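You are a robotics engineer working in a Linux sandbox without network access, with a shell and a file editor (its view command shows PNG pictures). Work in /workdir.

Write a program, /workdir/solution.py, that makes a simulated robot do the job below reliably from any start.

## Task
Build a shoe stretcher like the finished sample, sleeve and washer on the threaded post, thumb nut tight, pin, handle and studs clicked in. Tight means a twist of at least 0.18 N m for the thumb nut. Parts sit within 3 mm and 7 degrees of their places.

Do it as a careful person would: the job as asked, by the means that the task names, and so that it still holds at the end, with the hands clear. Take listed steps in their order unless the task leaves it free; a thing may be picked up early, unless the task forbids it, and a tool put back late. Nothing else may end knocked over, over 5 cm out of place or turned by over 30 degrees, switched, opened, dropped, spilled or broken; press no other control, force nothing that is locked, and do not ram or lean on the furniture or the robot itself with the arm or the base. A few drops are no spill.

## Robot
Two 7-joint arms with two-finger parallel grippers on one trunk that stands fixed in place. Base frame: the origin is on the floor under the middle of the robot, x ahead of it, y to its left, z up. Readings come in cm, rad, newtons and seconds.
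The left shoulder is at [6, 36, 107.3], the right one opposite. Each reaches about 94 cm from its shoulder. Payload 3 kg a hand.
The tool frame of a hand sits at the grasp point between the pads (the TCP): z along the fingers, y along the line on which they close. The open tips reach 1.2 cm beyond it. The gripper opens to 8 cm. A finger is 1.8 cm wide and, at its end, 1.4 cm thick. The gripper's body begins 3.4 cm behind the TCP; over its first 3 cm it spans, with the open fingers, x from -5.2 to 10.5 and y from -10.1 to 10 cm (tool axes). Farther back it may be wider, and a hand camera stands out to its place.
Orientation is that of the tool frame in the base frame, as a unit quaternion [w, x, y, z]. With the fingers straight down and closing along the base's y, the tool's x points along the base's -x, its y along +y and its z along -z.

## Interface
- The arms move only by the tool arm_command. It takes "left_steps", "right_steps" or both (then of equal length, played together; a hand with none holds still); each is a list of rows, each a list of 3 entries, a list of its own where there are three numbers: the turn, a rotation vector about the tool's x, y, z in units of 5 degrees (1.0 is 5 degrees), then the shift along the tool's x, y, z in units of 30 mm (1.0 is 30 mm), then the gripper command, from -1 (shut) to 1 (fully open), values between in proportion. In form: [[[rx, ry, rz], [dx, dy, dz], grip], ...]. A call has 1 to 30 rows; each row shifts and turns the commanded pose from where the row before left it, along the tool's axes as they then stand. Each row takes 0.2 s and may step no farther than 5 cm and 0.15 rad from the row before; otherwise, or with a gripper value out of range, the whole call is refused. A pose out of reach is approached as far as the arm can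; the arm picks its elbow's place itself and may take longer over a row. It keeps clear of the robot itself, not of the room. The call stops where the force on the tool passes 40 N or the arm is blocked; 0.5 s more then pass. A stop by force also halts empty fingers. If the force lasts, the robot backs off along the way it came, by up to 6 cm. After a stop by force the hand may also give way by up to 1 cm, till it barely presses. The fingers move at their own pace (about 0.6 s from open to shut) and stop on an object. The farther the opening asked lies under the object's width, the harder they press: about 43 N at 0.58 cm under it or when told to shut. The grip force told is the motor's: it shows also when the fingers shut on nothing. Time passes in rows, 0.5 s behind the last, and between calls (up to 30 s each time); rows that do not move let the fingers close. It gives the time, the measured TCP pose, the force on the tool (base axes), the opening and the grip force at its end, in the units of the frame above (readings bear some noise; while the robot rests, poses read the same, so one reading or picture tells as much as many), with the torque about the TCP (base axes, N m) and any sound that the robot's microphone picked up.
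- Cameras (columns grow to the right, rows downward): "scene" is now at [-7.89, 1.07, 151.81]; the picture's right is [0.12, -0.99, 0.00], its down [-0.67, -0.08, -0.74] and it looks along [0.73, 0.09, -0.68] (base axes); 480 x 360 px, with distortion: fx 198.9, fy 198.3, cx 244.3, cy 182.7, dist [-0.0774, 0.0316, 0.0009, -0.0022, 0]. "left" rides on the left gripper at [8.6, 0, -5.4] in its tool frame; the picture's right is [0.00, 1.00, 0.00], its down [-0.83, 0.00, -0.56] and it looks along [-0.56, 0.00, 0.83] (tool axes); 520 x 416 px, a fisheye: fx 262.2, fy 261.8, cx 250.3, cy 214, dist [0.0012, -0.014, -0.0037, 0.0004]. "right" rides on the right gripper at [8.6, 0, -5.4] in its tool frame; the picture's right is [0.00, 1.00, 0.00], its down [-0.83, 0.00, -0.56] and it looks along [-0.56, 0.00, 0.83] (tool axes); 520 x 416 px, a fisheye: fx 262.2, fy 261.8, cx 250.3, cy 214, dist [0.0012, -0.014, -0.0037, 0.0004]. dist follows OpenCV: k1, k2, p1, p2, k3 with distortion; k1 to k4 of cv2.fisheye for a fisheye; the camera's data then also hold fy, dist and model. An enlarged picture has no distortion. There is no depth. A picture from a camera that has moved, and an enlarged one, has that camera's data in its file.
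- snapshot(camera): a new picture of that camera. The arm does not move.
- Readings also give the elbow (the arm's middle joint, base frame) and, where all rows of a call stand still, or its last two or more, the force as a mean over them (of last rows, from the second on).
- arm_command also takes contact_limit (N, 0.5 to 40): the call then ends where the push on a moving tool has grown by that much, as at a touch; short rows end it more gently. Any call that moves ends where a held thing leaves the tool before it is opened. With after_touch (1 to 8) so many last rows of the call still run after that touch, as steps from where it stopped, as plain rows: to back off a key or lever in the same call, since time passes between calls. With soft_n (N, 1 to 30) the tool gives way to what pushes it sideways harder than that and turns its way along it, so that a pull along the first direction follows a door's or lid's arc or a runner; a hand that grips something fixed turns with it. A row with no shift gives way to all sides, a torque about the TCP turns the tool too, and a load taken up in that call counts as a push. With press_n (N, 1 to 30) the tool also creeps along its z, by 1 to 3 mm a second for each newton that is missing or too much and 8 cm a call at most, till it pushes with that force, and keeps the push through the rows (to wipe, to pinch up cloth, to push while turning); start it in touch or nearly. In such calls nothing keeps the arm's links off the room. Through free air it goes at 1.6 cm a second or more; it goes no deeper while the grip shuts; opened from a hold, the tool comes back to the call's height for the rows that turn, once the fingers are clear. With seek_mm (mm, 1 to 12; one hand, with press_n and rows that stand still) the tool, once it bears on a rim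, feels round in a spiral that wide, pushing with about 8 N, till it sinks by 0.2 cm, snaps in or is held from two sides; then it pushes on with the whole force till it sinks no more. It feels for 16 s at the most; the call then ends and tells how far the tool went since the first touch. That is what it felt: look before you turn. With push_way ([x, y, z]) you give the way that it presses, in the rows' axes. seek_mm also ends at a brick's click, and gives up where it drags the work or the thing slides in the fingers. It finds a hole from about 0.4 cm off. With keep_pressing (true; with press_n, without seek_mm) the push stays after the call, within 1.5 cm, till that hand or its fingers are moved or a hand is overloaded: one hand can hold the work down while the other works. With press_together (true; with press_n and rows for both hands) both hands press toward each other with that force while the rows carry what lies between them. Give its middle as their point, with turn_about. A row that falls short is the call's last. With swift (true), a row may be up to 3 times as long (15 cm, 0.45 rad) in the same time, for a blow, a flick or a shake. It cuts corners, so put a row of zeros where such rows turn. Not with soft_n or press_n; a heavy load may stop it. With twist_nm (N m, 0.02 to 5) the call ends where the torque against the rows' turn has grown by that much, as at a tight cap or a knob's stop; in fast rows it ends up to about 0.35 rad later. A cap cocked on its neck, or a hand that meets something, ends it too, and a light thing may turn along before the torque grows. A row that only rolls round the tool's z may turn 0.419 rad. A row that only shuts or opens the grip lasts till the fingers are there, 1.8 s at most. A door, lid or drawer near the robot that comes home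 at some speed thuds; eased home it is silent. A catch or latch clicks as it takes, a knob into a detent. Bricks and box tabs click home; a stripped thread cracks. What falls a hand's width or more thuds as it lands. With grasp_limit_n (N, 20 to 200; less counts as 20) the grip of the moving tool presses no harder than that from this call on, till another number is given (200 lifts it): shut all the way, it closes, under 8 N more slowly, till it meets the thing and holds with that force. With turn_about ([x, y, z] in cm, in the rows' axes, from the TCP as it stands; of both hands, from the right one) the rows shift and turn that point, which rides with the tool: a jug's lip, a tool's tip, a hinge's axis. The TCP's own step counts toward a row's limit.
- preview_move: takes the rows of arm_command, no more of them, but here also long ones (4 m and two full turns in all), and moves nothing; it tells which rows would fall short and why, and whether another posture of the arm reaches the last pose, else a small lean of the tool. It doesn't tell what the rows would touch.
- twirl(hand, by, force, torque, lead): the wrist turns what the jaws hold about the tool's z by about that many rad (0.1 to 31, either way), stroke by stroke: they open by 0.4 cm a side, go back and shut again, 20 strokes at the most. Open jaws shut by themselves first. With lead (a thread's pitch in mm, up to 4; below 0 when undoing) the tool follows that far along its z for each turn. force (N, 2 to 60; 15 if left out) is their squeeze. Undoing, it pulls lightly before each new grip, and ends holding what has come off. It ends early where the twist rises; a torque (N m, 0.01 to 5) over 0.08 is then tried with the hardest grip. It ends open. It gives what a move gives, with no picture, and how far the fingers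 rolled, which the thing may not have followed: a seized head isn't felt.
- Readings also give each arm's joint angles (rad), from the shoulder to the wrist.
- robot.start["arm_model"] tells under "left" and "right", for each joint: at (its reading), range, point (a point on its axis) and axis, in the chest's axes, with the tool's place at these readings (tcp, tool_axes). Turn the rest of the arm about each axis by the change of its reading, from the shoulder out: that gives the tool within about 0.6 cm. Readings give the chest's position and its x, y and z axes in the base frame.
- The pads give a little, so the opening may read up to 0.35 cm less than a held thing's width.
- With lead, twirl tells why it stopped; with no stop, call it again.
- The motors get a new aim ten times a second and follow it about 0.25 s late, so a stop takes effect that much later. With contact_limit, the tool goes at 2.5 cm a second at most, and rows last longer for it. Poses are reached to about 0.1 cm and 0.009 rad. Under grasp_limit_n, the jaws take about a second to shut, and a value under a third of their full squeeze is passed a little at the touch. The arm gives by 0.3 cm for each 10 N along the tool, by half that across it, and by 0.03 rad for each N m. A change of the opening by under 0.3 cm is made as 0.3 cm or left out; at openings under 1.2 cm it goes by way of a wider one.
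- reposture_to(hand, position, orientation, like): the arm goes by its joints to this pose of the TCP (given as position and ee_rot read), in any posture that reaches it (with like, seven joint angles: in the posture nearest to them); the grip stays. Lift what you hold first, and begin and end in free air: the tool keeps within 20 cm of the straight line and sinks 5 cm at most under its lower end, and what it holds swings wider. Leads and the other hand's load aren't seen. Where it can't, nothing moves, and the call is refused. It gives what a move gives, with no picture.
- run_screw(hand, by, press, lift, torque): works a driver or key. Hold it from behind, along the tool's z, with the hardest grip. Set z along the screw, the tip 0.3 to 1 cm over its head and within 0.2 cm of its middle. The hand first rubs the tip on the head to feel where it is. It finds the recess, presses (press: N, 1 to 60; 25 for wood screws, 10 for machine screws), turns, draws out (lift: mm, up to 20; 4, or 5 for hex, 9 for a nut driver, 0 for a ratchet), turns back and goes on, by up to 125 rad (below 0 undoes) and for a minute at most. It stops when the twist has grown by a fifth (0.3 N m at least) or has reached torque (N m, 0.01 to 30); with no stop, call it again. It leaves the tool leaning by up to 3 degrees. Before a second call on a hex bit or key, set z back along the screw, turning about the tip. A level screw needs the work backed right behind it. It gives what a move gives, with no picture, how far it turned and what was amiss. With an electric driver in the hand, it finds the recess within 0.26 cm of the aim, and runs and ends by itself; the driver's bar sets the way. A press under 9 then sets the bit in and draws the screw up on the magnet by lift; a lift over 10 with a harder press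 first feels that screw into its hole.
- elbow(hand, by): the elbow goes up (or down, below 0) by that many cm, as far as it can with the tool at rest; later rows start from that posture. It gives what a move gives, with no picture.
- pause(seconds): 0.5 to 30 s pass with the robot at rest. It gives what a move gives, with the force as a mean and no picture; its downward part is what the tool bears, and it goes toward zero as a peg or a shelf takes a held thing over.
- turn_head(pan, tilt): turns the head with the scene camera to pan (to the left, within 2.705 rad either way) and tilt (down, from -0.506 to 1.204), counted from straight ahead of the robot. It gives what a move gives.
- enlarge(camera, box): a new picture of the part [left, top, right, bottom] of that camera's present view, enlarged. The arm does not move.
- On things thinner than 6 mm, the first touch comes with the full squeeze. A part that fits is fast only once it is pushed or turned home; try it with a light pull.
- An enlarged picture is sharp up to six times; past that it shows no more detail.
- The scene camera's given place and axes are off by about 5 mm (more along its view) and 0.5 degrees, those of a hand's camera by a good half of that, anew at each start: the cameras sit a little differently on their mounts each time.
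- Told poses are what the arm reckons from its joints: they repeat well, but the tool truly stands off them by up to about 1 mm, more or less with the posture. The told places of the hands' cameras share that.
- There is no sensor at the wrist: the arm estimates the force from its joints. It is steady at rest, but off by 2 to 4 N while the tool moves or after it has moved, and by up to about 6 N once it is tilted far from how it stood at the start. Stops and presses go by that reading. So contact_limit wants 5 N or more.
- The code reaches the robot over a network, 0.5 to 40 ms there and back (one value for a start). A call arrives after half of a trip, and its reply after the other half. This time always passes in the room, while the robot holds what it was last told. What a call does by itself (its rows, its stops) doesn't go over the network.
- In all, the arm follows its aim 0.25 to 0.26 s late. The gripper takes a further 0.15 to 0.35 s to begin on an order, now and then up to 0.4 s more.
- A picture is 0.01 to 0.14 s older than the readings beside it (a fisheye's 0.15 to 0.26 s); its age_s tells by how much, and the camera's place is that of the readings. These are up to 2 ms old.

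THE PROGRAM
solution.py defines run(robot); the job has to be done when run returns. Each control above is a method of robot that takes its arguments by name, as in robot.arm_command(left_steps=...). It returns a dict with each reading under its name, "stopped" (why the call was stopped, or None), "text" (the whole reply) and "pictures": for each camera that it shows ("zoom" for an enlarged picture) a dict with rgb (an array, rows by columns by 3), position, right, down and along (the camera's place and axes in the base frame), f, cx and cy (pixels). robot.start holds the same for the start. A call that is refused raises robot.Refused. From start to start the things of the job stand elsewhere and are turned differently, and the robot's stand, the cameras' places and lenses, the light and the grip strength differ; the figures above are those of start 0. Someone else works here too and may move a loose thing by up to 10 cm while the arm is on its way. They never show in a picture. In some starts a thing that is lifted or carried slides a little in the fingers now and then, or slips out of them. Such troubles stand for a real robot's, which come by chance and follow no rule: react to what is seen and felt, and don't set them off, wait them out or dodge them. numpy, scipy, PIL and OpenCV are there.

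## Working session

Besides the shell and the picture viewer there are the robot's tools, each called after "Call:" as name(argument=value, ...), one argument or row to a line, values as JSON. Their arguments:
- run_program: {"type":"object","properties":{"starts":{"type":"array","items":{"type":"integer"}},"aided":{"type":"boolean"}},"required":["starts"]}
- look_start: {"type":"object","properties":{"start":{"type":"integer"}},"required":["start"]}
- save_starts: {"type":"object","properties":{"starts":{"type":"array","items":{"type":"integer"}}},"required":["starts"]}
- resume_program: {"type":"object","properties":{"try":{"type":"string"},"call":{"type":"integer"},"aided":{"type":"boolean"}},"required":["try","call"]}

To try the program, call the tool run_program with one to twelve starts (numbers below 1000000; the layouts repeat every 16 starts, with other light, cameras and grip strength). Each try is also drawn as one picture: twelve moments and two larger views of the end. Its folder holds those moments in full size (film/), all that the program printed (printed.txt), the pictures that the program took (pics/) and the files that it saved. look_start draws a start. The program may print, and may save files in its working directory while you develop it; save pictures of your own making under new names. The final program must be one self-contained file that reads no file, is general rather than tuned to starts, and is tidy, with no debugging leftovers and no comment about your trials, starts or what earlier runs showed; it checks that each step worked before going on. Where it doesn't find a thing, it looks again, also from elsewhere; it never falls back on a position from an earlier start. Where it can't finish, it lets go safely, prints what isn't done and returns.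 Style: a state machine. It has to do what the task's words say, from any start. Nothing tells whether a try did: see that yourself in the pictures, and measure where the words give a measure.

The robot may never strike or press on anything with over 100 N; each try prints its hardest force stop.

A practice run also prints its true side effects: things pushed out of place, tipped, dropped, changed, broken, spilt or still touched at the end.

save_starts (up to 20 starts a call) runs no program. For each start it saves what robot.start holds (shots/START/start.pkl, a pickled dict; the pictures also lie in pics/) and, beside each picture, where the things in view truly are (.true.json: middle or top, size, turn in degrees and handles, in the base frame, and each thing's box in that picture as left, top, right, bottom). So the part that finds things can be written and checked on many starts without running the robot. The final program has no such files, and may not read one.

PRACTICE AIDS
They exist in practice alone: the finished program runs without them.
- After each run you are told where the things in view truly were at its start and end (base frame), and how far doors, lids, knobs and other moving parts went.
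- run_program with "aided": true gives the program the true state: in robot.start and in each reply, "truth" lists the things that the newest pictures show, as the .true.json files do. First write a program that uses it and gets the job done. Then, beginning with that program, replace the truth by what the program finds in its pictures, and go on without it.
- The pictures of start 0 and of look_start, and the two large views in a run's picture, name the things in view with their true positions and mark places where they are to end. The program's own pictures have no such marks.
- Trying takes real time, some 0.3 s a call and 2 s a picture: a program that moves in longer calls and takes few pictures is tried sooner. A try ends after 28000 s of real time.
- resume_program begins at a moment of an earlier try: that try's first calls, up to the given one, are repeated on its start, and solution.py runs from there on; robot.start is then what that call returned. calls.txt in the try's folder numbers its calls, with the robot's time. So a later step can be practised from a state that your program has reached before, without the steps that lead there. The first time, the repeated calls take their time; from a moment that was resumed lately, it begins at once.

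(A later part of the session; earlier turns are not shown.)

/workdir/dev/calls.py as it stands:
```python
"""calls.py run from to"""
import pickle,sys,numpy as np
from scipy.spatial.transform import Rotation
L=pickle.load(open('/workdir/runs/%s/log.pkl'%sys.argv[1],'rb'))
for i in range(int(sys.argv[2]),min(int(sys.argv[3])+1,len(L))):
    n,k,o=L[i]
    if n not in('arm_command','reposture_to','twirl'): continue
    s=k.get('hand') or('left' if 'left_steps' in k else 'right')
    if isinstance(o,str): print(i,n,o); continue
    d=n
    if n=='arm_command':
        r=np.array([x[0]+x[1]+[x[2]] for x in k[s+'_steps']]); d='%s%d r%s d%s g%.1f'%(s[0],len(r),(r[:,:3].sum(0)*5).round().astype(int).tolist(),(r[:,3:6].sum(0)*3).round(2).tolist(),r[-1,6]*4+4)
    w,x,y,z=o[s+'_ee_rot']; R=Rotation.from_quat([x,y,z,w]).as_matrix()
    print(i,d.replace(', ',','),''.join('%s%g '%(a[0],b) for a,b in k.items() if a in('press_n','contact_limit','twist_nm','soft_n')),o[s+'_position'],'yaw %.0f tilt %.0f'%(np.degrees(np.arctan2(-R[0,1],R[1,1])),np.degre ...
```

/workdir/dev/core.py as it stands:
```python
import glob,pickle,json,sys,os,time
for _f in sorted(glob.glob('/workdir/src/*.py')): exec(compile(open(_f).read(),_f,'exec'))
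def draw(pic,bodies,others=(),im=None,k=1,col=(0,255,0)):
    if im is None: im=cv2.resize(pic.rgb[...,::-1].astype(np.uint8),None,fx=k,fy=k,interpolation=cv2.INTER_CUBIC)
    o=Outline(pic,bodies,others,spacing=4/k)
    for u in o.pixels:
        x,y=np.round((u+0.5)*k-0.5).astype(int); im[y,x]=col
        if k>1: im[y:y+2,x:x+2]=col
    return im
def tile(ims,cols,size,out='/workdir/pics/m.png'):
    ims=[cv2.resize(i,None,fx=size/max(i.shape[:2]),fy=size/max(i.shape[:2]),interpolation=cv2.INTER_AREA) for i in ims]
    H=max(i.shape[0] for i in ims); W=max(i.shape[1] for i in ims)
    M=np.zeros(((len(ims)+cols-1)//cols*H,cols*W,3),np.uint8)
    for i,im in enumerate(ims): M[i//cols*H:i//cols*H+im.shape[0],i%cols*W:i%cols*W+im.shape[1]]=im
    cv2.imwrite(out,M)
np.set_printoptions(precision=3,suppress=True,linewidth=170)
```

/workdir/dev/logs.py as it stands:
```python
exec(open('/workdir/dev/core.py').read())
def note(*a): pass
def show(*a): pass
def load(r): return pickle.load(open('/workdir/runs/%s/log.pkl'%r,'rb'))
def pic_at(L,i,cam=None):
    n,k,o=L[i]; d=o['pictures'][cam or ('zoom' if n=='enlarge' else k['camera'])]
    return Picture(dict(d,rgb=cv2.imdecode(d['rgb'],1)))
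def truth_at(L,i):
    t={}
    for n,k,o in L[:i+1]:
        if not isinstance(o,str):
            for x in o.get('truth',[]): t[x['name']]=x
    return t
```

```bash
cd /workdir; for r in 0 2 3 13; do echo "-- $r"; grep -E "twist|rolled|OVER|nut left|SETBACK|heard" runs/024_start$r/notes.txt | sed -E 's/^\[[0-9]+ [0-9]+s\] +//; s/> fingers rolled: /R/; s/ \| strokes: /\//; s/nut left ([-0-9.]+) frame \[[^]]*\] ([-0-9.]+).*/[\1 y\2]/; s/twist ([-0-9.]+) gap (.*)/T\1/; s/(OVER [-0-9.]+) later ([-0-9.]+) gap ([0-9.]+) \[\([0-9.]+, ([-0-9.]+)\), \([0-9.]+, ([-0-9.]+).*/\1,\2,g\3,n\4,f\5/' | cut -c1-110 | tr '\n' ' ' | cut -c1-2300; echo; done
```

```text
-- 0
[0.55 y174.3] R12.566/6 [0.34 y174.4] R12.566/6 T0.09 [0.13 y174.3] R12.566/6 T0.15 [-0.00 y174.2] R2.321/5 | stopped: the twist at the wrist rose to the torque asked for T0.17 [0.00 y173.9] R11.746/8 | stopped: the twist at the wrist rose to the torque asked for T-0.16 [0.00 y173.7] R4.136/7 | stopped: the twist at the wrist rose to the torque asked for T-0.16 [0.00 y173.2] R0.541/2 | stopped: the twist at the wrist rose to the torque asked for T0.12 [0.00 y172.8] R1.553/4 | stopped: the twist at the wrist rose to the torque asked for T0.03 [0.00 y172.4] R3.473/5 | stopped: the twist at the wrist rose to the torque asked for T-0.34 [-0.00 y172.0] R0.663/2 | stopped: the twist at the wrist rose to the torque asked for T0.00 [-0.00 y171.7] R1.431/4 | stopped: the twist at the wrist rose to the torque asked for T-0.06 [0.00 y171.3] R2.251/3 | stopped: the twist at the wrist rose to the torque asked for T-0.16 [0.00 y170.8] SETBACK the nut does not go down [0.00 y171.1] R7.138/8 | stopped: the twist at the wrist rose to the torque asked for T-0.09 [0.00 y170.7] R1.484/4 | stopped: the twist at the wrist rose to the torque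 asked for T-0.22 [0.00 y170.4] R1.955/3 | stopped: the twist at the wrist rose to the torque asked for T-0.17 [0.00 y169.9] R1.745/3 | stopped: the twist at the wrist rose to the torque asked for T0.01 [0.00 y169.2] R1.937/4 | stopped: the twist at the wrist rose to the torque asked for T-0.05 [0.00 y168.8] R1.484/3 | stopped: the twist at the wrist rose to the torque asked for T-0.04 [0.00 y168.4] R12.566/7 T0.15 [0.00 y168.0] R3.037/5 | stopped: the twist at the wrist rose to the torque asked for T-0.07 [0.00 y167.5] R3.508/5 | stopped: the twist at the wrist rose to the torque asked for T0.17 [-0.00 y167.1] R1.728/3 | stopped: the twist at the wrist rose to the torque asked for T-0.14 [0.00 y166.9] R1.658/4 | stopped: the twist at the wrist rose to the torque asked for T-0.25 [0.00 y166.7] R4.049/5 | stopped: the twist at the wrist rose to the torque asked for T-0.01 [-0.00 y166.3] SETBACK the nut does not go down [0.00 y166.8] R2.182/4 | stopped: the twist at the wrist rose to the torque asked for T-0.15 [0.00 y166.2] R1.431/4 | stopped: the twist at the wrist rose to the torque asked for T-0.12 [0.00 y165.6] R3.508/4 | stopped: the twist at

-- 2
plan nut left grasp 0 cost 0 to None [0.52 y5.7] R12.566/6 [0.32 y5.9] R12.566/6 T-0.02 [0.12 y6.5] R11.694/6 | stopped: the twist at the wrist rose to the torque asked for T0.04 [0.00 y5.6] R2.793/5 | stopped: the twist at the wrist rose to the torque asked for T-0.28 [-0.00 y5.4] R3.526/4 | stopped: the twist at the wrist rose to the torque asked for T0.02 [-0.00 y4.8] R4.136/4 | stopped: the twist at the wrist rose to the torque asked for T0.19 [-0.00 y4.1] R11.397/8 T0.00 [-0.00 y3.8] R6.196/5 | stopped: the twist at the wrist rose to the torque asked for T-0.08 [-0.00 y3.6] R2.059/3 | stopped: the twist at the wrist rose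 to the torque asked for T0.00 [-0.00 y3.3] R5.637/9 | stopped: the arm has no room for the strokes T0.11 [-0.00 y2.9] R10.838/6 | stopped: the twist at the wrist rose to the torque asked for T-0.04 [-0.00 y2.2] R5.637/10 T0.07 [-0.00 y2.0] SETBACK the nut does not go down plan nut left grasp 0 cost 0 to None [-0.00 y0.3] R0.733/2 | stopped: the twist at the wrist rose to the torque asked for T0.11 [-0.00 y-0.3] R12.566/6 T-0.02 [-0.00 y-0.6] R5.48/6 | stopped: the twist at the wrist rose to the torque asked for T0.06 [-0.00 y-0.7] R11.746/8 | stopped: the twist at the wrist rose to the torque asked for T0.08 [-0.00 y-1.1] R11.746/8 | stopped: the twist at the wrist rose to the torque asked for T0.02 [-0.00 y-1.4] R5.463/6 | stopped: the twist at the wrist rose to the torque asked for T-0.01 [-0.00 y-2.0] R4.398/6 | stopped: the twist at the wrist rose to the torque asked for T0.12 [-0.00 y-2.6] R1.117/2 | stopped: the twist at the wrist rose to the torque asked for T0.07 [0.00 y-2.8] R0.838/2 | stopped: the twist at the wrist rose to the torque asked for T0.23 [0.00 y-3.1] R2.705/6 | stopped: the twist at the wrist rose to the torque asked for T-0.10 [-0.00 y-3.4] R11.397/9 T-0.15 [-0.00 y-3.5] R2.234/3 | stopped: the twist at the wrist rose to the torque asked for T0.14 [-0.00 y-3.9] SETBACK the nut does not go down plan nut left grasp 0 cost 0 to None [-0.00 y-4.3] R0.663/2 | stopped: the twist at the wrist rose to the torque asked for T0.53 OVER 0.20,0.23,g2.70,n-52.0,f-4.0 OVER 0.40,0.39,g2.70,n-53.0,f-4.0 OVER 0.31,0.05,g2.72,n-53.0,f-4.0 OVER 0.40,0.32,g2.72,n-54.0,f-4.0 OVER 0.37,0.22,g2.70,n-55.0,f-4.0 OVER 0.29,0.19,g2.72,n-55.0,

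-- 3
plan nut left grasp 0 cost 0 to None [0.60 y7.7] R12.566/6 [0.40 y8.0] R12.566/6 [0.21 y8.1] R11.345/6 | stopped: it turns too hard, or the strokes slip, at about 0.33 N m T0.15 [0.02 y7.9] R3.421/4 | stopped: it turns too hard, or the strokes slip, at about 0.33 N m T-0.11 [0.01 y7.4] R3.246/5 | stopped: the twist at the wrist rose to the torque asked for T-0.14 [0.01 y7.4] R9.32/6 | stopped: the twist at the wrist rose to the torque asked for T-0.02 [0.01 y7.1] R3.368/4 | stopped: the twist at the wrist rose to the torque asked for T0.02 [0.01 y7.2] R12.566/8 T-0.08 [0.01 y7.2] R3.316/4 | stopped: the twist at the wrist rose to the torque asked for T-0.08 [0.01 y7.1] R12.566/6 T-0.09 [0.01 y7.0] R10.856/6 | stopped: the twist at the wrist rose to the torque asked for T0.02 [0.01 y6.9] R11.135/7 | stopped: the twist at the wrist rose to the torque asked for T0.01 [0.00 y7.1] SETBACK the nut does not go down plan nut left grasp 0 cost 0 to None [0.00 y5.2] R12.566/9 T-0.02 [0.00 y5.1] R3.334/4 | stopped: the twist at the wrist rose to the torque asked for T-0.09 [0.00 y4.9] R9.599/9 T0.02 [0.01 y4.7] R12.566/7 T0.03 [0.01 y4.7] R5.463/6 | stopped: the twist at the wrist rose to the torque asked for T0.01 [0.00 y4.9] R12.566/6 T0.04 [-0.00 y5.0] R2.985/4 | stopped: the twist at the wrist rose to the torque asked for T-0.08 [0.00 y4.8] R2.985/4 | stopped: the twist at the wrist rose to the torque asked for T0.02 [0.00 y4.9] R2.985/4 | stopped: the twist at the wrist rose to the torque asked for T-0.07 [0.00 y4.6] R6.772/8 | stopped: the twist at the wrist rose to the torque asked for T0.12 [-0.00 y4.1] R11.764/9 | stopped: the twist at the wrist rose to the torque asked for T0.35 OVER 0.10,0.01,g2.74,n-128.0,f4.0 OVER 0.20,0.01,g2.71,n-128.0,f4.0 OVER 0.11,0.19,g2.74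,n-129.0,f4.0 OVER 0.15,0.17,g2.74,n-129.0,f4.0 OVER 0.27,0.03,g2.74,n-130.0,f4.0 OVER 0.25,0.06,g2.74,n-130.0,f4.0 CHECK nut left 0.02 askew 0.1 True > heard: snap > heard: snap SETBACK the frame is not where it was > heard: snap > heard: snap 

-- 13
plan nut left grasp 0 cost 0 to None [0.53 y-5.0] R12.566/6 [0.32 y-4.9] R12.566/6 T0.02 [0.13 y-4.9] R11.24/6 | stopped: the twist at the wrist rose to the torque asked for T0.05 [0.00 y-5.2] R3.089/4 | stopped: the twist at the wrist rose to the torque asked for T0.01 [0.00 y-5.2] R6.51/5 | stopped: the twist at the wrist rose to the torque asked for T0.01 [0.00 y-5.4] R2.426/5 | stopped: the twist at the wrist rose to the torque asked for T0.03 [0.00 y-5.8] R3.264/5 | stopped: the twist at the wrist rose to the torque asked for T0.33 OVER 0.18,0.23,g2.72,n-143.0,f-6.0 OVER 0.15,0.02,g2.72,n-143.0,f-5.0 OVER 0.18,0.20,g2.72,n-143.0,f-5.0 OVER 0.24,0.18,g2.72,n-143.0,f-5.0 OVER 0.13,0.16,g2.72,n-144.0,f-5.0 OVER 0.28,0.06,g2.72,n-144.0,f-5.0 CHECK nut left -0.03 askew 0.1 True > heard: snap > heard: snap > heard: snap > heard: snap 
```

```bash
cd /workdir && grep -nE "twist -?[0-9]|OVER" runs/024_start13/notes.txt | cut -c1-40 | tr '\n' ' '; cat > /tmp/a.py <<'E'
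exec(open('/workdir/dev/logs.py').read())
for r in('13','2','0','3'):
    L=load('024_start'+r); out=[]; last=None
    for i,(n,k,o) in enumerate(L):
        if n=='twirl': out.append('W')
        if n=='arm_command' and k.get('twist_nm',0)>.4: out.append('t')
        for t in o.get('truth',[]):
            if t['name']=='thumb nut' and out and isinstance(out[-1],str): out.append(int(t['yaw']))
    print(r,*out[:44])
L=load('024_start13'); i=[i for i,x in enumerate(L) if x[0]=='twirl'][2]; print(L[i][2]['text'][-400:], L[i][2]['stopped'], [k for k in L[i][2] if not k.startswith(('left','right'))])
E
python3 /tmp/a.py; n=$(grep -E "twist -?[0-9]" runs/024_start13/notes.txt | sed -n 3p | cut -c2-4); python3 dev/calls.py 024_start13 $((n-3)) $n -t; n=$(grep -E "OVER" runs/024_start13/notes.txt | sed -n 4p | cut -c2-4); python3 dev/calls.py 024_start13 $((n-4)) $n -t
```

```text
157:[281 453s]   twist 0.02 gap 2.72 168:[301 521s]   twist 0.05 gap 2.65 178:[316 564s]   twist 0.01 gap 2.62 188:[334 622s]   twist 0.01 gap 2.65 198:[352 677s]   twist 0.03 gap 2.65 208:[368 730s]   twist 0.33 gap 2.58 215:[386 749s] OVER 0.18 later 0.23 gap  219:[395 761s] OVER 0.15 later 0.02 gap  223:[404 772s] OVER 0.18 later 0.20 gap  227:[413 783s] OVER 0.24 later 0.18 gap  231:[425 796s] OVER 0.13 later 0.16 gap  235:[437 810s] OVER 0.28 later 0.06 gap  13 W -135 W -144 t -174 W -126 t -127 W -135 t -136 W -138 t -139 W -140 t -141 W -141 t -143
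2 W 20 W 27 t -2 W 7 t -6 W -7 t -10 W -11 t -16 W -17 t -19 W -21 t -22 W -24 t -25 W -27 t -27 W -27 t -27 W -30 t -30 W -30
0 W 41 W 34 t 4 W 63 t 60 W 50 t 47 W 37 t 36 W 32 t 31 W 31 t 28 W 28 t 27 W 26 t 24 W 24 t 23 W 23 t 21 W 21
3 W -66 W -67 W -48 t -55 W -87 t -92 W -94 t -98 W -99 t -100 W -101 t -101 W -107 t -107 W -108 t -108 W -109 t -109 W -111 t -111 W -112 t -112
[0.12, -0.23, -0.08]
right_finger_gap: 1.39
right_finger_force: 28.4
right_joint angles: [0.079, 0.97, 0.37, 1.447, -0.215, 0.705, -1.037]
right_elbow: [36.11, -30.58, 118.82]
chest position: [0.01, 0.02, 107.3]
chest axes: [[1.0, 0.0, 0.0], [0.0, 1.0, 0.0], [0.0, 0.0, 1.0]]
head pan, tilt: [0.012, 0.735]
fingers rolled: 11.24
strokes: 6
stopped: the twist at the wrist rose to the torque asked for the twist at the wrist rose to the torque asked for ['stopped', 'text', 'time', 'chest position', 'chest axes', 'head pan, tilt', 'fingers rolled', 'strokes', 'truth', 'pictures']
313 l2 r[0,0,10] d[0.1,-0.04,0.28] g4.1 c8  [74.94, 9.41, 81.32] yaw -120 tilt 0 F [-0.4, -1.5, -0.9] gap 4.15 T [0.07, -0.23, 0.17] 
314 l1 r[0,0,0] d[0.0,0.0,0.0] g0.0  [74.94, 9.41, 81.31] yaw -120 tilt 0 F [-0.9, -1.3, -0.6] gap 2.62 T [0.1, -0.27, 0.22] 
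315 l11 r[0,0,30] d[0.0,0.0,0.0] g0.0 t0.45  [74.92, 9.41, 81.32] yaw -150 tilt 0 F [0.3, -0.9, -0.6] gap 2.62 T [-0.08, -0.11, 0.11] 
316 l1 r[0,0,0] d[0.0,0.0,0.0] g4.1  [74.92, 9.41, 81.31] yaw -150 tilt 0 F [0.1, -0.7, -0.7] gap 4.11 T [-0.07, -0.08, 0.1] 
409 l1 r[0,0,0] d[0.08,-0.09,0.28] g4.1 c8  [74.84, 9.44, 81.3] yaw -68 tilt 0 F [0.5, -1.1, -0.9] gap 4.11 T [-0.14, 0.05, 0.23] 
410 l1 r[0,0,0] d[0.0,0.0,0.0] g0.0  [74.84, 9.46, 81.28] yaw -68 tilt 0 F [-0.3, -1.7, -0.7] gap 2.62 T [-0.18, 0.11, 0.17] 
411 l11 r[0,0,30] d[0.0,0.0,0.0] g0.0  [74.84, 9.47, 81.29] yaw -97 tilt 0 F [1.9, -0.2, -0.4] gap 2.72 T [0.06, 0.05, 0.2] 
413 l1 r[0,0,0] d[0.0,0.0,0.0] g4.1  [74.85, 9.48, 81.29] yaw -98 tilt 0 F [0.2, -1.6, -0.7] gap 4.11 T [0.13, 0.05, -0.04] 
```

```bash
cd /workdir && python3 dev/brief.py 024_start0 024_start2 024_start3 024_start13 | sed -E 's/( T-?[0-9.]+)+/ T../g; s/( f\.[0-9]+ s\.[0-9]+( T\.\.)?){3,}/ .../g' | cut -c1-170; python3 dev/brief.py 024_start6 024_start8 | cut -c1-170 | head -22
```

```text
--- 024_start0

55 28s sleeve L0:0 s.97 h.00 f.83 h.00 D0.04 f.90 s.76 => 0.01/0.2
84 83s right toe L7:0 s.93 h.88 f.82 h.90 D0.01 f.77 s.93 => 0.02/0.2
110 124s left toe L15:0 s.94 h.84 f.78 h.86 D0.03 f.58 s.89 => -0.00/0.9
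138 168s bridge L0:0 s.94 h.98 f.66 h.95 D0.29 f.71 s.97 => 0.08/0.5
167 204s washer L0:0 s.90 h.92 f.54 h.76 D0.44 f.75 s.73 => 0.07/0.1
196 234s nut R1:0 s.98 h.00 f.62 h.00 D0.63
222 270s nut R0:0 f.62 s.00 h.00 ... !!the nut does not go down@461
484 991s nut R0:0 f.69 s.99 h.98 ... !!the nut does not go down@728
760 1669s nut R0:0 f.68 s.98 h.00 ... => -0.03/0.1
989 2176s heel R10:0>70,-12 s.90 h.86 h.86 s.95
1012 2205s heel L21:0 s.96 h.99 f.85 h.98 D0.18 f.91 s.00 => -0.00/0.3
1043 2250s pin L0:0 s.66 h.78 f.84 h.73 D2.85 h.69 D1.21 P16 (snap) P25 f.88 s.86 => -0.04/2.1
1083 2296s handle R16:0>70,-16 s.88 h.94 h.94 s.92
1108 2331s handle L8:0 s.78 h.89 f.68 h.99 D0.17
1138 2378s handle L0:0 f.79 s.92 h.98 D0.1 P16 (snap) P25 f.75 s.97 => 0.02/1.9
1157 2406s right stud L0:0 s.52 h.00 f.60 h.94 D0.07 (snap) P16 f.67 s.00 => -0.02/0.0
1188 2439s left stud L0:0 s.11 !!the left stud is not where it was expected@1194
1208 2457s left stud L0:0 s.92 h.00 f.64 h.98 D0.11 P16 (snap) P25 f.67 s.00 => 0.01/0.4 | 2503s real 4499 s, cpu 129 s
--- 024_start2

39 24s sleeve L0:0 s.91 h.00 f.75 h.99 D-0.02 f.92 s.98 => -0.01/0.1
69 77s right toe L0:0 s.97 h.92 f.80 h.88 D0.03 f.89 s.98 => -0.00/0.4
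97 112s left toe L14:0 s.97 h.96 f.68 h.95 D0.1 f.80 s.00 => 0.04/1.0
122 141s bridge R0:0 s.94 h.99 f.68 h.92 D0.3 f.67 s.98 => -0.00/1.3
152 183s washer R1:0 s.71 h.95 f.65 h.86 D0.33 f.72 s.76 => 0.07/0.6
180 215s heel R0:0>58,-25 s.88 h.85 h.87 s.93
203 244s nut R5:0 s.99 h.00 f.66 h.00 D0.61
228 275s nut L0:0 f.58 s.98 h.00 ... !!the nut does not go down@455
475 1086s nut L0:0 f.70 s.97 h.99 ... !!the nut does not go down@715
739 1869s nut L0:0 f.66 s.98 h.99 ... => -0.04/0.1
855 2027s heel R14:0 s.91 h.00 f.87 h.00 D0.16 f.81 s.00 => -0.00/0.5
887 2071s pin R0:0 s.65 h.76 f.67 h.79 D1.04 (snap) P16 f.82 s.71 => -0.02/0.2
914 2104s handle R0:0 s.92 h.95 f.69 h.83 D0.15 P16 (snap) P25 f.68 s.98 => 0.04/0.1
950 2146s right stud R0:0 s.74 h.00 f.62 h.00 D0.09 (snap) P16 f.63 s.92 => -0.04/0.3
977 2179s left stud L0:0 s.00 h.00 f.63 h.98 D0.09 P16 P25 (snap) f.83 s.00 => -0.03/0.5 | 2242s real 4015 s, cpu 107 s
--- 024_start3

49 25s frame R0:0>73,5 s.88 h.91 h.92 s.89
75 83s sleeve R0:0 s.96 h.00 f.87 h.97 D0.03 f.95 s.85 => 0.06/0.2
103 117s right toe L0:0 s.95 h.97 f.75 h.95 D0.09 f.90 s.95 => 0.04/0.7
137 163s left toe L14:0 s.96 h.92 f.72 h.89 D0.06 f.90 s.00 => 0.01/0.5
165 195s bridge R0:0 s.91 h.95 f.70 h.97 D0.25 f.87 s.97 => 0.09/0.3
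193 231s washer R0:0 s.90 h.92 f.83 h.78 D0.44 f.81 s.73 => 0.10/0.2
219 261s nut R0:0 s.00 h.00 f.72 h.00 D1.11 h.00 D0.65
254 296s nut L0:0 f.75 s.98 h.00 ... !!the nut does not go down@485
517 1124s nut L0:0 f.69 s.99 h.99 ... => 0.02/0.1
808 2011s heel R0:0 s.91 h.90 f.92 h.88 D0.21 f.94 s.96 => -0.03/0.3
836 2053s pin R0:0 s.54 h.76 f.72 h.76 D1.76 h.78 D1.05 P16 (snap) P25 f.91 s.86 => 0.03/0.5
872 2093s handle R24:0>65,-21 s.92 h.96 h.95 s.93
897 2123s handle R8:0 s.95 h.78 f.67 h.00 D0.14
924 2170s handle R0:0 f.83 s.96 h.92 D0.1 P16 (snap) P25 f.74 s.97 => 0.01/0.3
945 2198s right stud L0:0 s.69 W h.00 f.47 !!the frame is not where it was@965 h.00
994 2251s right stud L0:0 s.57 h.00 f.64 h.00 D0.09 (snap) P16 f.77 s.00 => -0.03/0.1
1026 2290s left stud L0:0 s.67 h.00 f.65 h.00 D0.09 (snap) P16 f.76 s.97 => -0.01/0.4 | 2334s real 4136 s, cpu 117 s
--- 024_start13

45 25s sleeve L0:0 s.94 h.98 f.88 h.99 D0.03 f.92 s.93 => 0.02/0.4
74 81s right toe L0:0 s.98 h.94 f.79 h.92 D0.12 f.86 s.97 => 0.09/0.6
100 113s left toe L14:0 s.87 h.94 f.69 h.93 D-0.03 f.84 s.92 => -0.02/0.5
125 143s bridge L4:0 s.98 h.98 f.53 h.96 D0.02 f.86 s.79 => 0.04/0.9
151 176s washer L0:0 s.95 h.93 f.76 h.81 D0.31 f.87 W s.98 => -0.00/0.6
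177 208s nut R6:0 s.72 h.94 f.75 h.00 D0.59
206 252s handle R13:0>68,-21 s.93 h.92 h.93 s.96
231 288s nut L0:0 f.75 s.99 h.00 ... => -0.03/0.1
444 820s heel R0:0 s.87 h.87 f.87 h.85 D0.13 f.96 s.91 => -0.02/0.3
471 863s pin R0:0 s.69 h.81 f.77 h.82 D1.01 P16 (snap) P25 f.80 s.80 => -0.01/1.2
502 898s handle R8:0 s.92 h.90 f.66 h.00 D1.19 h.00 D0.19
537 938s handle R0:0 f.67 s.96 h.90 D0.09 P16 (snap) P25 f.79 s.97 => 0.00/0.5
560 965s right stud L0:0 s.81 h.00 f.68 h.00 D0.08 P16 (snap) P25 f.72 s.98 => -0.00/0.3
593 1010s left stud L0:0 s.67 h.00 f.59 h.00 D0.14 P16 (snap) P25 f.79 s.97 => -0.01/0.2 | 1055s real 1865 s, cpu 78 s
--- 024_start6

55 26s left toe L4:0>65,-16 s.97 h.96 !!the part left the fingers@68
100 83s left toe L4:0>65,-16 s.11 !!the left toe is not where it was expected@108
133 120s left toe L4:0>65,-16 s.10 !!the left toe is not where it was expected@141
168 152s left toe L4:0>65,-16 s.08 !!the left toe is not where it was expected@175
196 186s left toe L4:0>65,-16 s.09 !!the left toe is not where it was expected@204
234 218s left toe L4:0>65,-16 s.12 !!the left toe is not where it was expected@241 | 245s real 430 s, cpu 78 s
--- 024_start8

43 26s sleeve R1:0 s.95 h.96 f.87 h.99 D0.04 f.90 s.92 => 0.03/0.3
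72 80s right toe L0:0 s.95 h.96 f.79 h.94 D0.03 f.89 s.96 => 0.07/0.4
102 123s left toe L14:0 W s.21 !!the left toe is not where it was expected@108
135 142s left toe L14:0 s.98 h.97 f.67 h.94 D0.09 f.73 s.99 => 0.02/0.7
163 184s bridge R4:0 s.67 h.94 f.55 h.95 D0.05 f.69 s.83 => 0.08/1.2
192 224s washer R1:0 s.91 h.98! f.66 h.84 D0.2 f.76 s.88 => -0.03/0.4
221 262s nut R1:0 s.97 h.00 f.56 h.97 D0.64
246 295s nut L0:0 f.70 s.99 h.99 !!the fingers did not close on the rail@266
293 348s frame L42:0>73,11 s.73 !!the fingers met something above the frame@304
323 388s frame L42:0>73,11 s.76 !!the fingers met something above the frame@332
352 415s frame L42:0>73,11 s.75 !!the fingers met something above the frame@362
391 443s frame L42:0>73,11 s.75 !!the fingers met something above the frame@402
```

```bash
cd /workdir && awk '/== steady/{p=1} p' runs/024_start8/notes.txt | cut -c1-200 | head -6; python3 dev/calls.py 024_start8 257 268 -q; python3 dev/calls.py 024_start8 302 304; python3 dev/calls.py 024_start6 66 69; cat > /tmp/a.py <<'E'
exec(open('/workdir/dev/logs.py').read())
g=lambda p:cv2.imread(sorted(glob.glob('/workdir/runs/024_start'+p))[0])
L=load('024_start6'); print([(t['centre'],t['yaw'],t['tilt']) for n,t in truth_at(L,110).items() if n=='left toe half'])
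L=load('024_start8')
for i in(40,255,263,292): print([(t['centre'],t['yaw']) for n,t in truth_at(L,i).items() if n in('stretcher frame','peg block')])
a=g('0/o_116*see_rightstud.jpg'); b=g('3/o_84*see_pin.jpg'); c=g('3/o_965_frame.jpg')
tile([g('8/o_*rail.jpg'),g('6/o_108_see*')[:,520:],a[:,:520],a[:,520:],b[:,:520],b[:,520:],c[:,:520],c[:,520:]],4,400)
E
python3 /tmp/a.py
```

```text
[259 317s] == steady
[262 323s]   rail sup 0.87 seen 0.47 [ 0.02 -0.08 -0.16]
[265 327s]   > stopped in row 4 (right hand): touch
[266 328s] SETBACK the fingers did not close on the rail
[266 328s] == recover
[272 338s] == survey
257 l1 r[0,0,0] d[0.0,0.0,0.0] g0.0  [78.02, 2.51, 82.02] yaw -96 tilt 1 F [-0.6, 1.0, 0.2] gap 2.59 q [0.3, 1.2, 0.3, 0.8, -0.3, 1.1, -1.2] 
260 r22 r[0,-12,-99] d[-50.96,-6.35,23.43] g2.8  [80.82, -14.34, 80.11] yaw 99 tilt 10 F [-0.4, -1.4, 0.1] gap 2.82 q [0.1, 1.1, 0.2, 1.0, -0.1, 1.0, -1.5] 
263 r3 r[0,0,0] d[0.21,0.02,0.8] g2.8 c8  [80.78, -14.38, 79.32] yaw 99 tilt 10 F [-0.3, 0.7, -0.2] gap 2.82 q [0.1, 1.1, 0.2, 1.0, -0.1, 1.0, -1.5] 
264 r1 r[0,0,0] d[0.02,-0.02,0.04] g2.8 c8  [80.78, -14.37, 79.25] yaw 100 tilt 10 F [-0.1, 0.8, 0.0] gap 2.82 q [0.1, 1.1, 0.2, 1.0, -0.1, 1.0, -1.5] 
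265 r4 r[0,0,0] d[0.25,-0.03,1.35] g2.8 c8  [80.92, -14.35, 78.87] yaw 100 tilt 10 F [0.8, 1.1, 2.0] gap 2.82 q [0.1, 1.2, 0.2, 1.0, -0.1, 1.0, -1.5] stopped in row 4 (right h
266 r1 r[0,0,0] d[0.0,0.0,0.0] g0.0  [80.83, -14.38, 78.87] yaw 100 tilt 10 F [0.4, 1.0, 3.0] gap 0.0 q [0.1, 1.1, 0.2, 1.0, -0.1, 1.0, -1.5] 
267 r1 r[0,0,0] d[0.0,0.0,0.0] g2.8  [80.8, -14.32, 78.83] yaw 100 tilt 10 F [-0.8, 2.4, 3.3] gap 2.78 q [0.1, 1.1, 0.2, 1.0, -0.1, 1.0, -1.5] 
268 r1 r[0,0,0] d[-0.33,-0.0,-1.96] g2.8  [80.79, -14.37, 80.73] yaw 100 tilt 10 F [-0.2, 0.2, -0.3] gap 2.8 q [0.1, 1.1, 0.2, 1.0, -0.1, 1.0, -1.5] 
302 l1 r[0,1,0] d[0.11,0.21,-0.0] g2.0 c8  [78.05, 2.32, 83.03] yaw -5 tilt 1 F [-0.2, -0.4, 2.9] gap 1.94 
303 l1 r[0,0,0] d[0.05,0.06,0.02] g2.0 c8  [77.95, 2.42, 83.02] yaw -4 tilt 1 F [0.1, 1.0, 3.4] gap 1.97 
304 l10 r[0,0,0] d[-0.09,-0.03,2.83] g2.0 c8  [77.96, 2.43, 83.02] yaw -4 tilt 1 F [-0.9, 2.2, 0.2] gap 1.97 stopped in row 3 (left ha
67 l3 r[0,0,0] d[2.53,0.01,-4.38] g0.0  [70.71, 25.83, 83.77] yaw -98 tilt 30 F [2.5, 2.4, -1.8] gap 2.75 
68 l30 r[35,-12,-145] d[-8.74,-23.07,-6.22] g0.0  [70.32, 20.13, 84.89] yaw -76 tilt 23 F [2.1, 1.3, 0.1] gap 0.0 stopped in row 5 (left ha
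69 l1 r[0,0,0] d[0.0,0.0,0.0] g1.5  [70.31, 20.14, 84.88] yaw -76 tilt 23 F [1.9, 1.2, -0.9] gap 1.5 
[([73.2, 24.3, 77.3], 106.0, 90)]
[([79.0, -4.4, 78.4], 10.0), ([70.1, -3.9, 77.4], -94.0)]
[([79.1, -4.3, 78.4], 9.0), ([67.9, -3.8, 77.4], -82.0)]
[([79.2, -4.3, 78.4], 9.0), ([67.9, -3.8, 77.4], -82.0)]
[([79.8, -4.2, 78.4], 15.0), ([67.9, -3.8, 77.4], -82.0)]
```

View /workdir/pics/m.png

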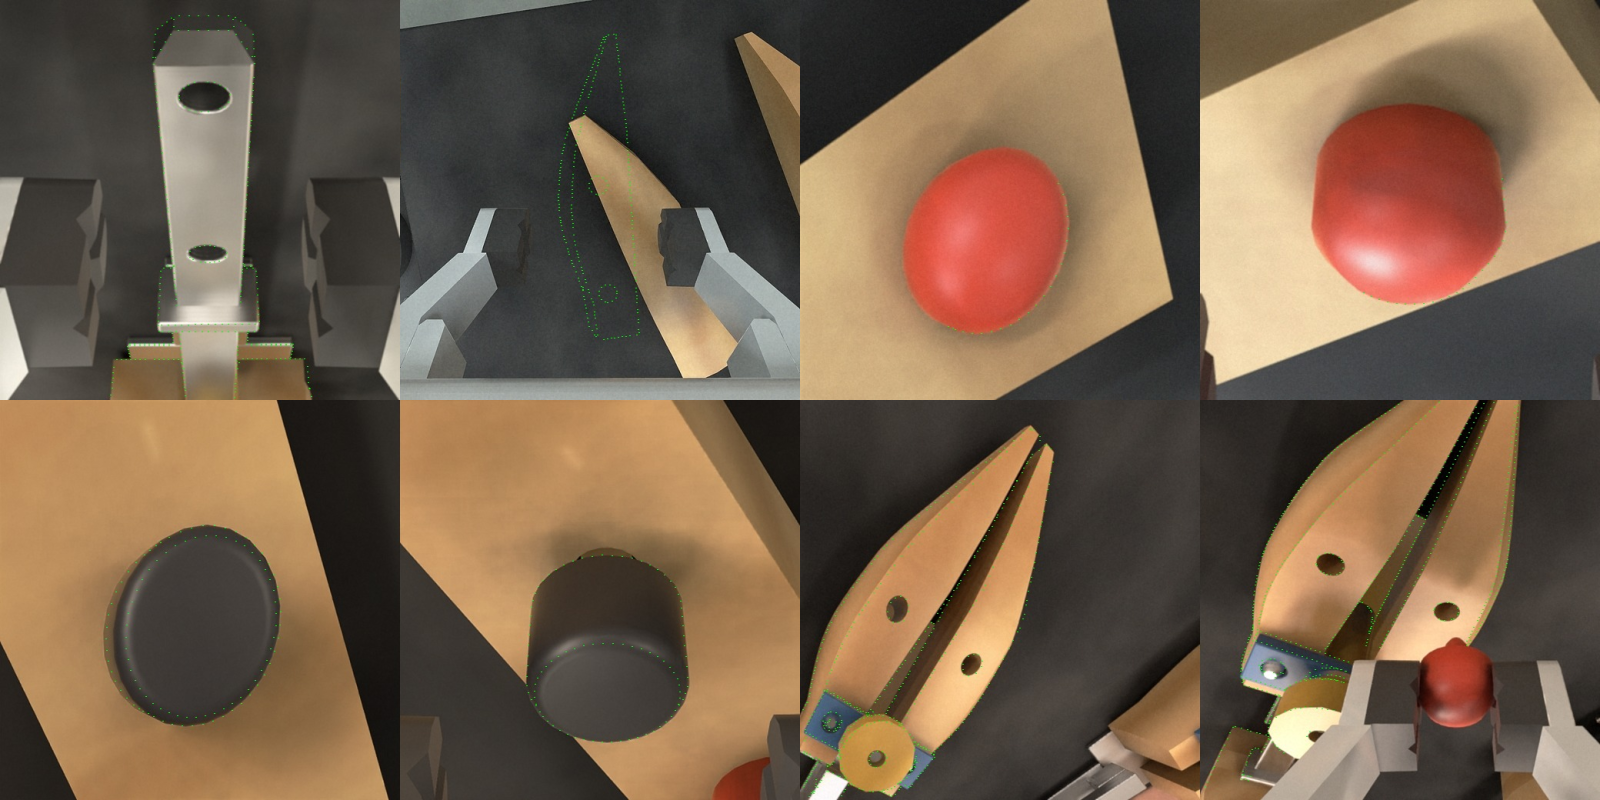

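```bash
cd /workdir && ls runs/024_start8/film | tr '\n' ' '; cat > /tmp/a.py <<'E'
exec(open('/workdir/dev/logs.py').read())
L=load('024_start8'); last={}
for i,(n,k,o) in enumerate(L):
    for t in o.get('truth',[]):
        if t['name'] in('peg block','stretcher frame') and (t['name'] not in last or abs(t['yaw']-last[t['name']])>1.5): print(i,t['name'],t['centre'],t['yaw']); last[t['name']]=t['yaw']
print([(n,t['centre'],t['size']) for n,t in truth_at(L,400).items() if t.get('centre',[0])[0]>85 and t['centre'][0]<103])
E
python3 /tmp/a.py; grep -E "stopped" runs/024_start8/notes.txt | cut -c1-90 | head -12
```

```text
00_0s.png 01_23s.png 02_50s.png 03_76s.png 04_104s.png 05_137s.png 06_170s.png 07_211s.png 08_261s.png 09_325s.png 10_409s.png 11_505s.png 0 stretcher frame [79.0, -4.4, 78.4] 10.0
0 peg block [70.1, -3.9, 77.4] -94.0
201 peg block [67.9, -3.8, 77.5] -82.0
264 stretcher frame [79.5, -4.2, 78.4] 12.0
267 stretcher frame [79.9, -4.2, 78.4] 16.0
[('finished sample stretcher', [91.0, 10.1, 78.8], [7.1, 28.9, 5.6]), ('sample sign', [92.0, -12.5, 77.7], [9.0, 4.0, 3.5])]
[244 293s]   > stopped in row 10 (right hand): touch
[265 327s]   > stopped in row 4 (right hand): touch
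[304 379s]   > stopped in row 3 (left hand): touch
[332 407s]   > stopped in row 3 (left hand): touch
[362 436s]   > stopped in row 3 (left hand): touch
[402 465s]   > stopped in row 3 (left hand): touch
[440 498s]   > stopped in row 3 (left hand): touch
```

View /workdir/runs/024_start8/film.png

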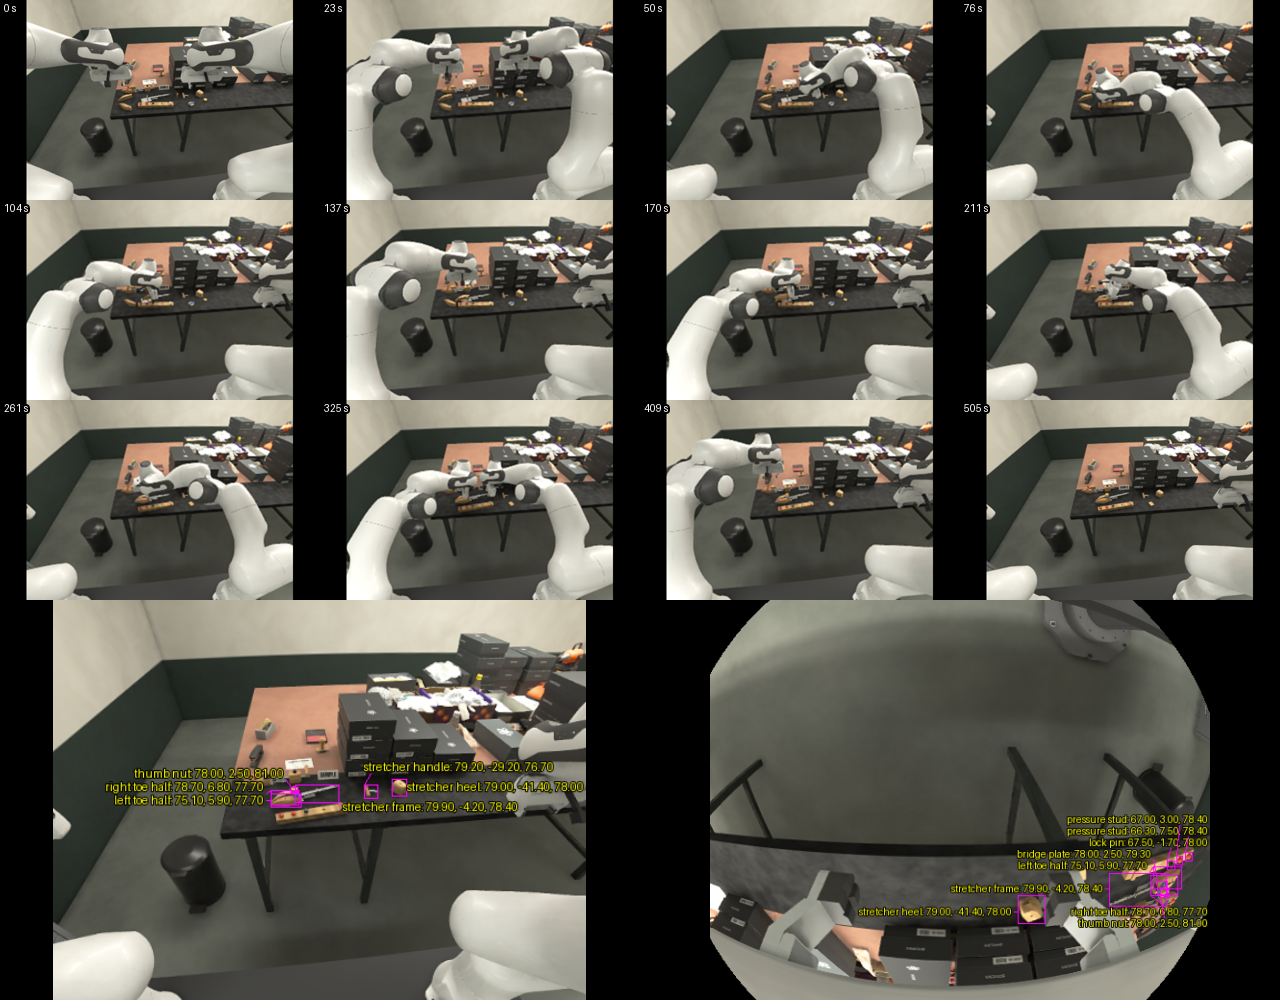

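```bash
cd /workdir && python3 dev/calls.py 024_start8 193 206; sed -n '/plan washer/,/== present/p' runs/024_start8/notes.txt | cut -c1-150; cat > /tmp/a.py <<'E'
exec(open('/workdir/dev/logs.py').read())
L=load('024_start8')
for i in [*range(193,206),*range(256,270)]:
    n,k,o=L[i]; print(i,n[:5],o.get('time'),[(t['name'][:5],t['centre'],t['yaw'],t['tilt']) for t in o.get('truth',[]) if t['name'] in(('peg block','washer') if i<210 else ('stretcher frame','thumb nut'))],*([o.get('left_wrist_force')] if i>210 else []))
E
python3 /tmp/a.py
```

```text
193 r22 r[33,-7,-100] d[-2.32,-9.44,-2.01] g3.2  [75.76, -8.88, 84.11] yaw 25 tilt 15 F [-0.3, -1.1, -0.3] gap 3.18 
196 r5 r[0,0,0] d[7.54,-2.95,4.87] g3.2  [69.2, -15.24, 81.37] yaw 26 tilt 15 F [0.4, -1.9, -0.4] gap 3.18 
199 r1 r[0,-1,0] d[-0.18,0.12,-0.05] g3.2 c8  [69.37, -15.07, 81.38] yaw 26 tilt 15 F [0.1, -0.4, -1.0] gap 3.18 
200 r6 r[0,0,0] d[-0.36,0.05,1.53] g3.2 c8  [69.27, -15.05, 79.82] yaw 26 tilt 15 F [0.5, -0.7, -0.5] gap 3.18 
201 r1 r[0,0,0] d[0.0,0.0,0.0] g0.0  [69.32, -15.02, 79.93] yaw 26 tilt 14 F [0.9, 0.0, 3.5] gap 1.63 
204 r2 r[0,0,0] d[0.61,-0.02,-2.37] g0.0  [69.26, -15.03, 82.21] yaw 26 tilt 15 F [0.4, -0.6, -0.5] gap 1.63 
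205 r30 r[23,-3,-143] d[-11.38,-0.9,-2.77] g0.0  [69.19, 0.39, 83.77] yaw 170 tilt 12 F [-0.5, 0.6, -0.3] gap 1.63 
206 r4 r[2,3,-19] d[-0.02,-2.06,-0.46] g0.0  [69.12, 2.5, 84.26] yaw -171 tilt 15 F [-1.4, 1.9, 0.4] gap 1.63 
[192 224s] plan washer right grasp 1 cost 0 to None
[192 224s] == fetch
[198 234s]   see washer sup 0.91 seen 0.88 [ 69.24 -15.09  78.66] moved [ 0.01  0.16 -0.24] [-0.1 -0.3 -0. ]
[201 238s]   closed, off [-0.02 -0.02  0.13] gap 1.63 of 1.8 39.2
[203 239s]   in hand sup 0.98 seen 0.58 moved [-0.22  0.01 -0.05] [ 0.1 -0.6  0. ] gap 1.63
[203 239s] == present
193 arm_c 230.5 [('washe', [69.3, -15.0, 79.0], -94.0, 0), ('peg b', [70.1, -3.9, 77.4], -94.0, 0)]
194 pause 231.5 [('washe', [69.3, -15.0, 79.0], -94.0, 0), ('peg b', [70.1, -3.9, 77.4], -94.0, 0)]
195 enlar None [('washe', [69.3, -15.0, 79.0], -94.0, 0), ('peg b', [70.1, -3.9, 77.4], -94.0, 0)]
196 arm_c 233.2 [('washe', [69.3, -15.0, 79.0], -94.0, 0), ('peg b', [70.1, -3.9, 77.4], -94.0, 0)]
197 pause 234.2 [('washe', [69.3, -15.0, 79.0], -94.0, 0), ('peg b', [70.1, -3.9, 77.4], -94.0, 0)]
198 enlar None [('washe', [69.3, -15.0, 79.0], -94.0, 0), ('peg b', [70.1, -3.9, 77.4], -94.0, 0)]
199 arm_c 235.2 [('washe', [69.3, -15.0, 79.0], -94.0, 0), ('peg b', [70.1, -3.9, 77.4], -94.0, 0)]
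200 arm_c 237.0 [('washe', [69.3, -15.0, 79.0], -94.0, 0), ('peg b', [70.1, -3.9, 77.4], -94.0, 0)]
201 arm_c 238.1 [('washe', [69.4, -14.9, 79.0], -97.0, 0), ('peg b', [67.9, -3.8, 77.5], -82.0, 0)]
202 pause 239.1 [('washe', [69.4, -14.9, 79.0], -97.0, 0), ('peg b', [67.9, -3.8, 77.5], -82.0, 0)]
203 enlar None [('washe', [69.4, -14.9, 79.0], -97.0, 0), ('peg b', [67.9, -3.8, 77.5], -82.0, 0)]
204 arm_c 240.3 [('washe', [69.4, -14.9, 81.3], -97.0, 0), ('peg b', [67.9, -3.8, 77.4], -82.0, 0)]
205 arm_c 246.9 [('washe', [69.0, 0.5, 82.8], 47.0, 3), ('peg b', [67.9, -3.8, 77.4], -82.0, 0)]
256 arm_c 314.7 [('stret', [79.1, -4.3, 78.4], 9.0, 0), ('thumb', [78.0, 2.6, 81.0], 10.0, 0)] [-0.1, 0.7, 0.5]
257 arm_c 315.9 [('stret', [79.1, -4.3, 78.4], 9.0, 0), ('thumb', [78.0, 2.6, 81.0], 10.0, 0)] [-0.6, 1.0, 0.2]
258 pause 316.9 [('stret', [79.1, -4.3, 78.4], 9.0, 0), ('thumb', [78.0, 2.6, 81.0], 10.0, 0)] [-0.6, 0.9, 0.2]
259 enlar None [('stret', [79.1, -4.3, 78.4], 9.0, 0), ('thumb', [78.0, 2.6, 81.0], 10.0, 0)] None
260 arm_c 322.1 [('stret', [79.2, -4.3, 78.4], 9.0, 0), ('thumb', [78.0, 2.6, 81.0], 11.0, 0)] [-1.0, -0.1, 0.4]
261 pause 323.2 [('stret', [79.2, -4.3, 78.4], 9.0, 0), ('thumb', [78.0, 2.6, 81.0], 11.0, 0)] [-1.4, 0.1, 0.4]
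262 enlar None [('stret', [79.2, -4.3, 78.4], 9.0, 0), ('thumb', [78.0, 2.6, 81.0], 11.0, 0)] None
263 arm_c 324.7 [('stret', [79.2, -4.3, 78.4], 9.0, 0), ('thumb', [78.0, 2.6, 81.0], 11.0, 0)] [-1.5, 0.9, 0.6]
264 arm_c 325.5 [('stret', [79.5, -4.2, 78.4], 12.0, 0), ('thumb', [78.0, 2.5, 81.0], 15.0, 0)] [-2.0, 1.0, 1.2]
265 arm_c 326.9 [('stret', [79.5, -4.3, 78.4], 13.0, 1), ('thumb', [78.0, 2.5, 81.1], 16.0, 1)] [-0.9, 1.9, -0.7]
266 arm_c 328.1 [('stret', [79.4, -4.3, 78.4], 12.0, 1), ('thumb', [78.0, 2.4, 81.1], 15.0, 1)] [-2.0, 0.4, -1.0]
267 arm_c 329.2 [('stret', [79.9, -4.2, 78.4], 16.0, 1), ('thumb', [78.0, 2.5, 81.1], 16.0, 1)] [-1.7, 0.6, -1.3]
268 arm_c 330.2 [('stret', [79.9, -4.2, 78.4], 16.0, 0), ('thumb', [78.0, 2.5, 81.0], 16.0, 0)] [-1.4, 1.6, -2.8]
269 arm_c 335.2 [('stret', [79.8, -4.2, 78.4], 15.0, 0), ('thumb', [78.0, 2.5, 81.0], 16.0, 0)] [-2.9, 2.2, -3.6]
```

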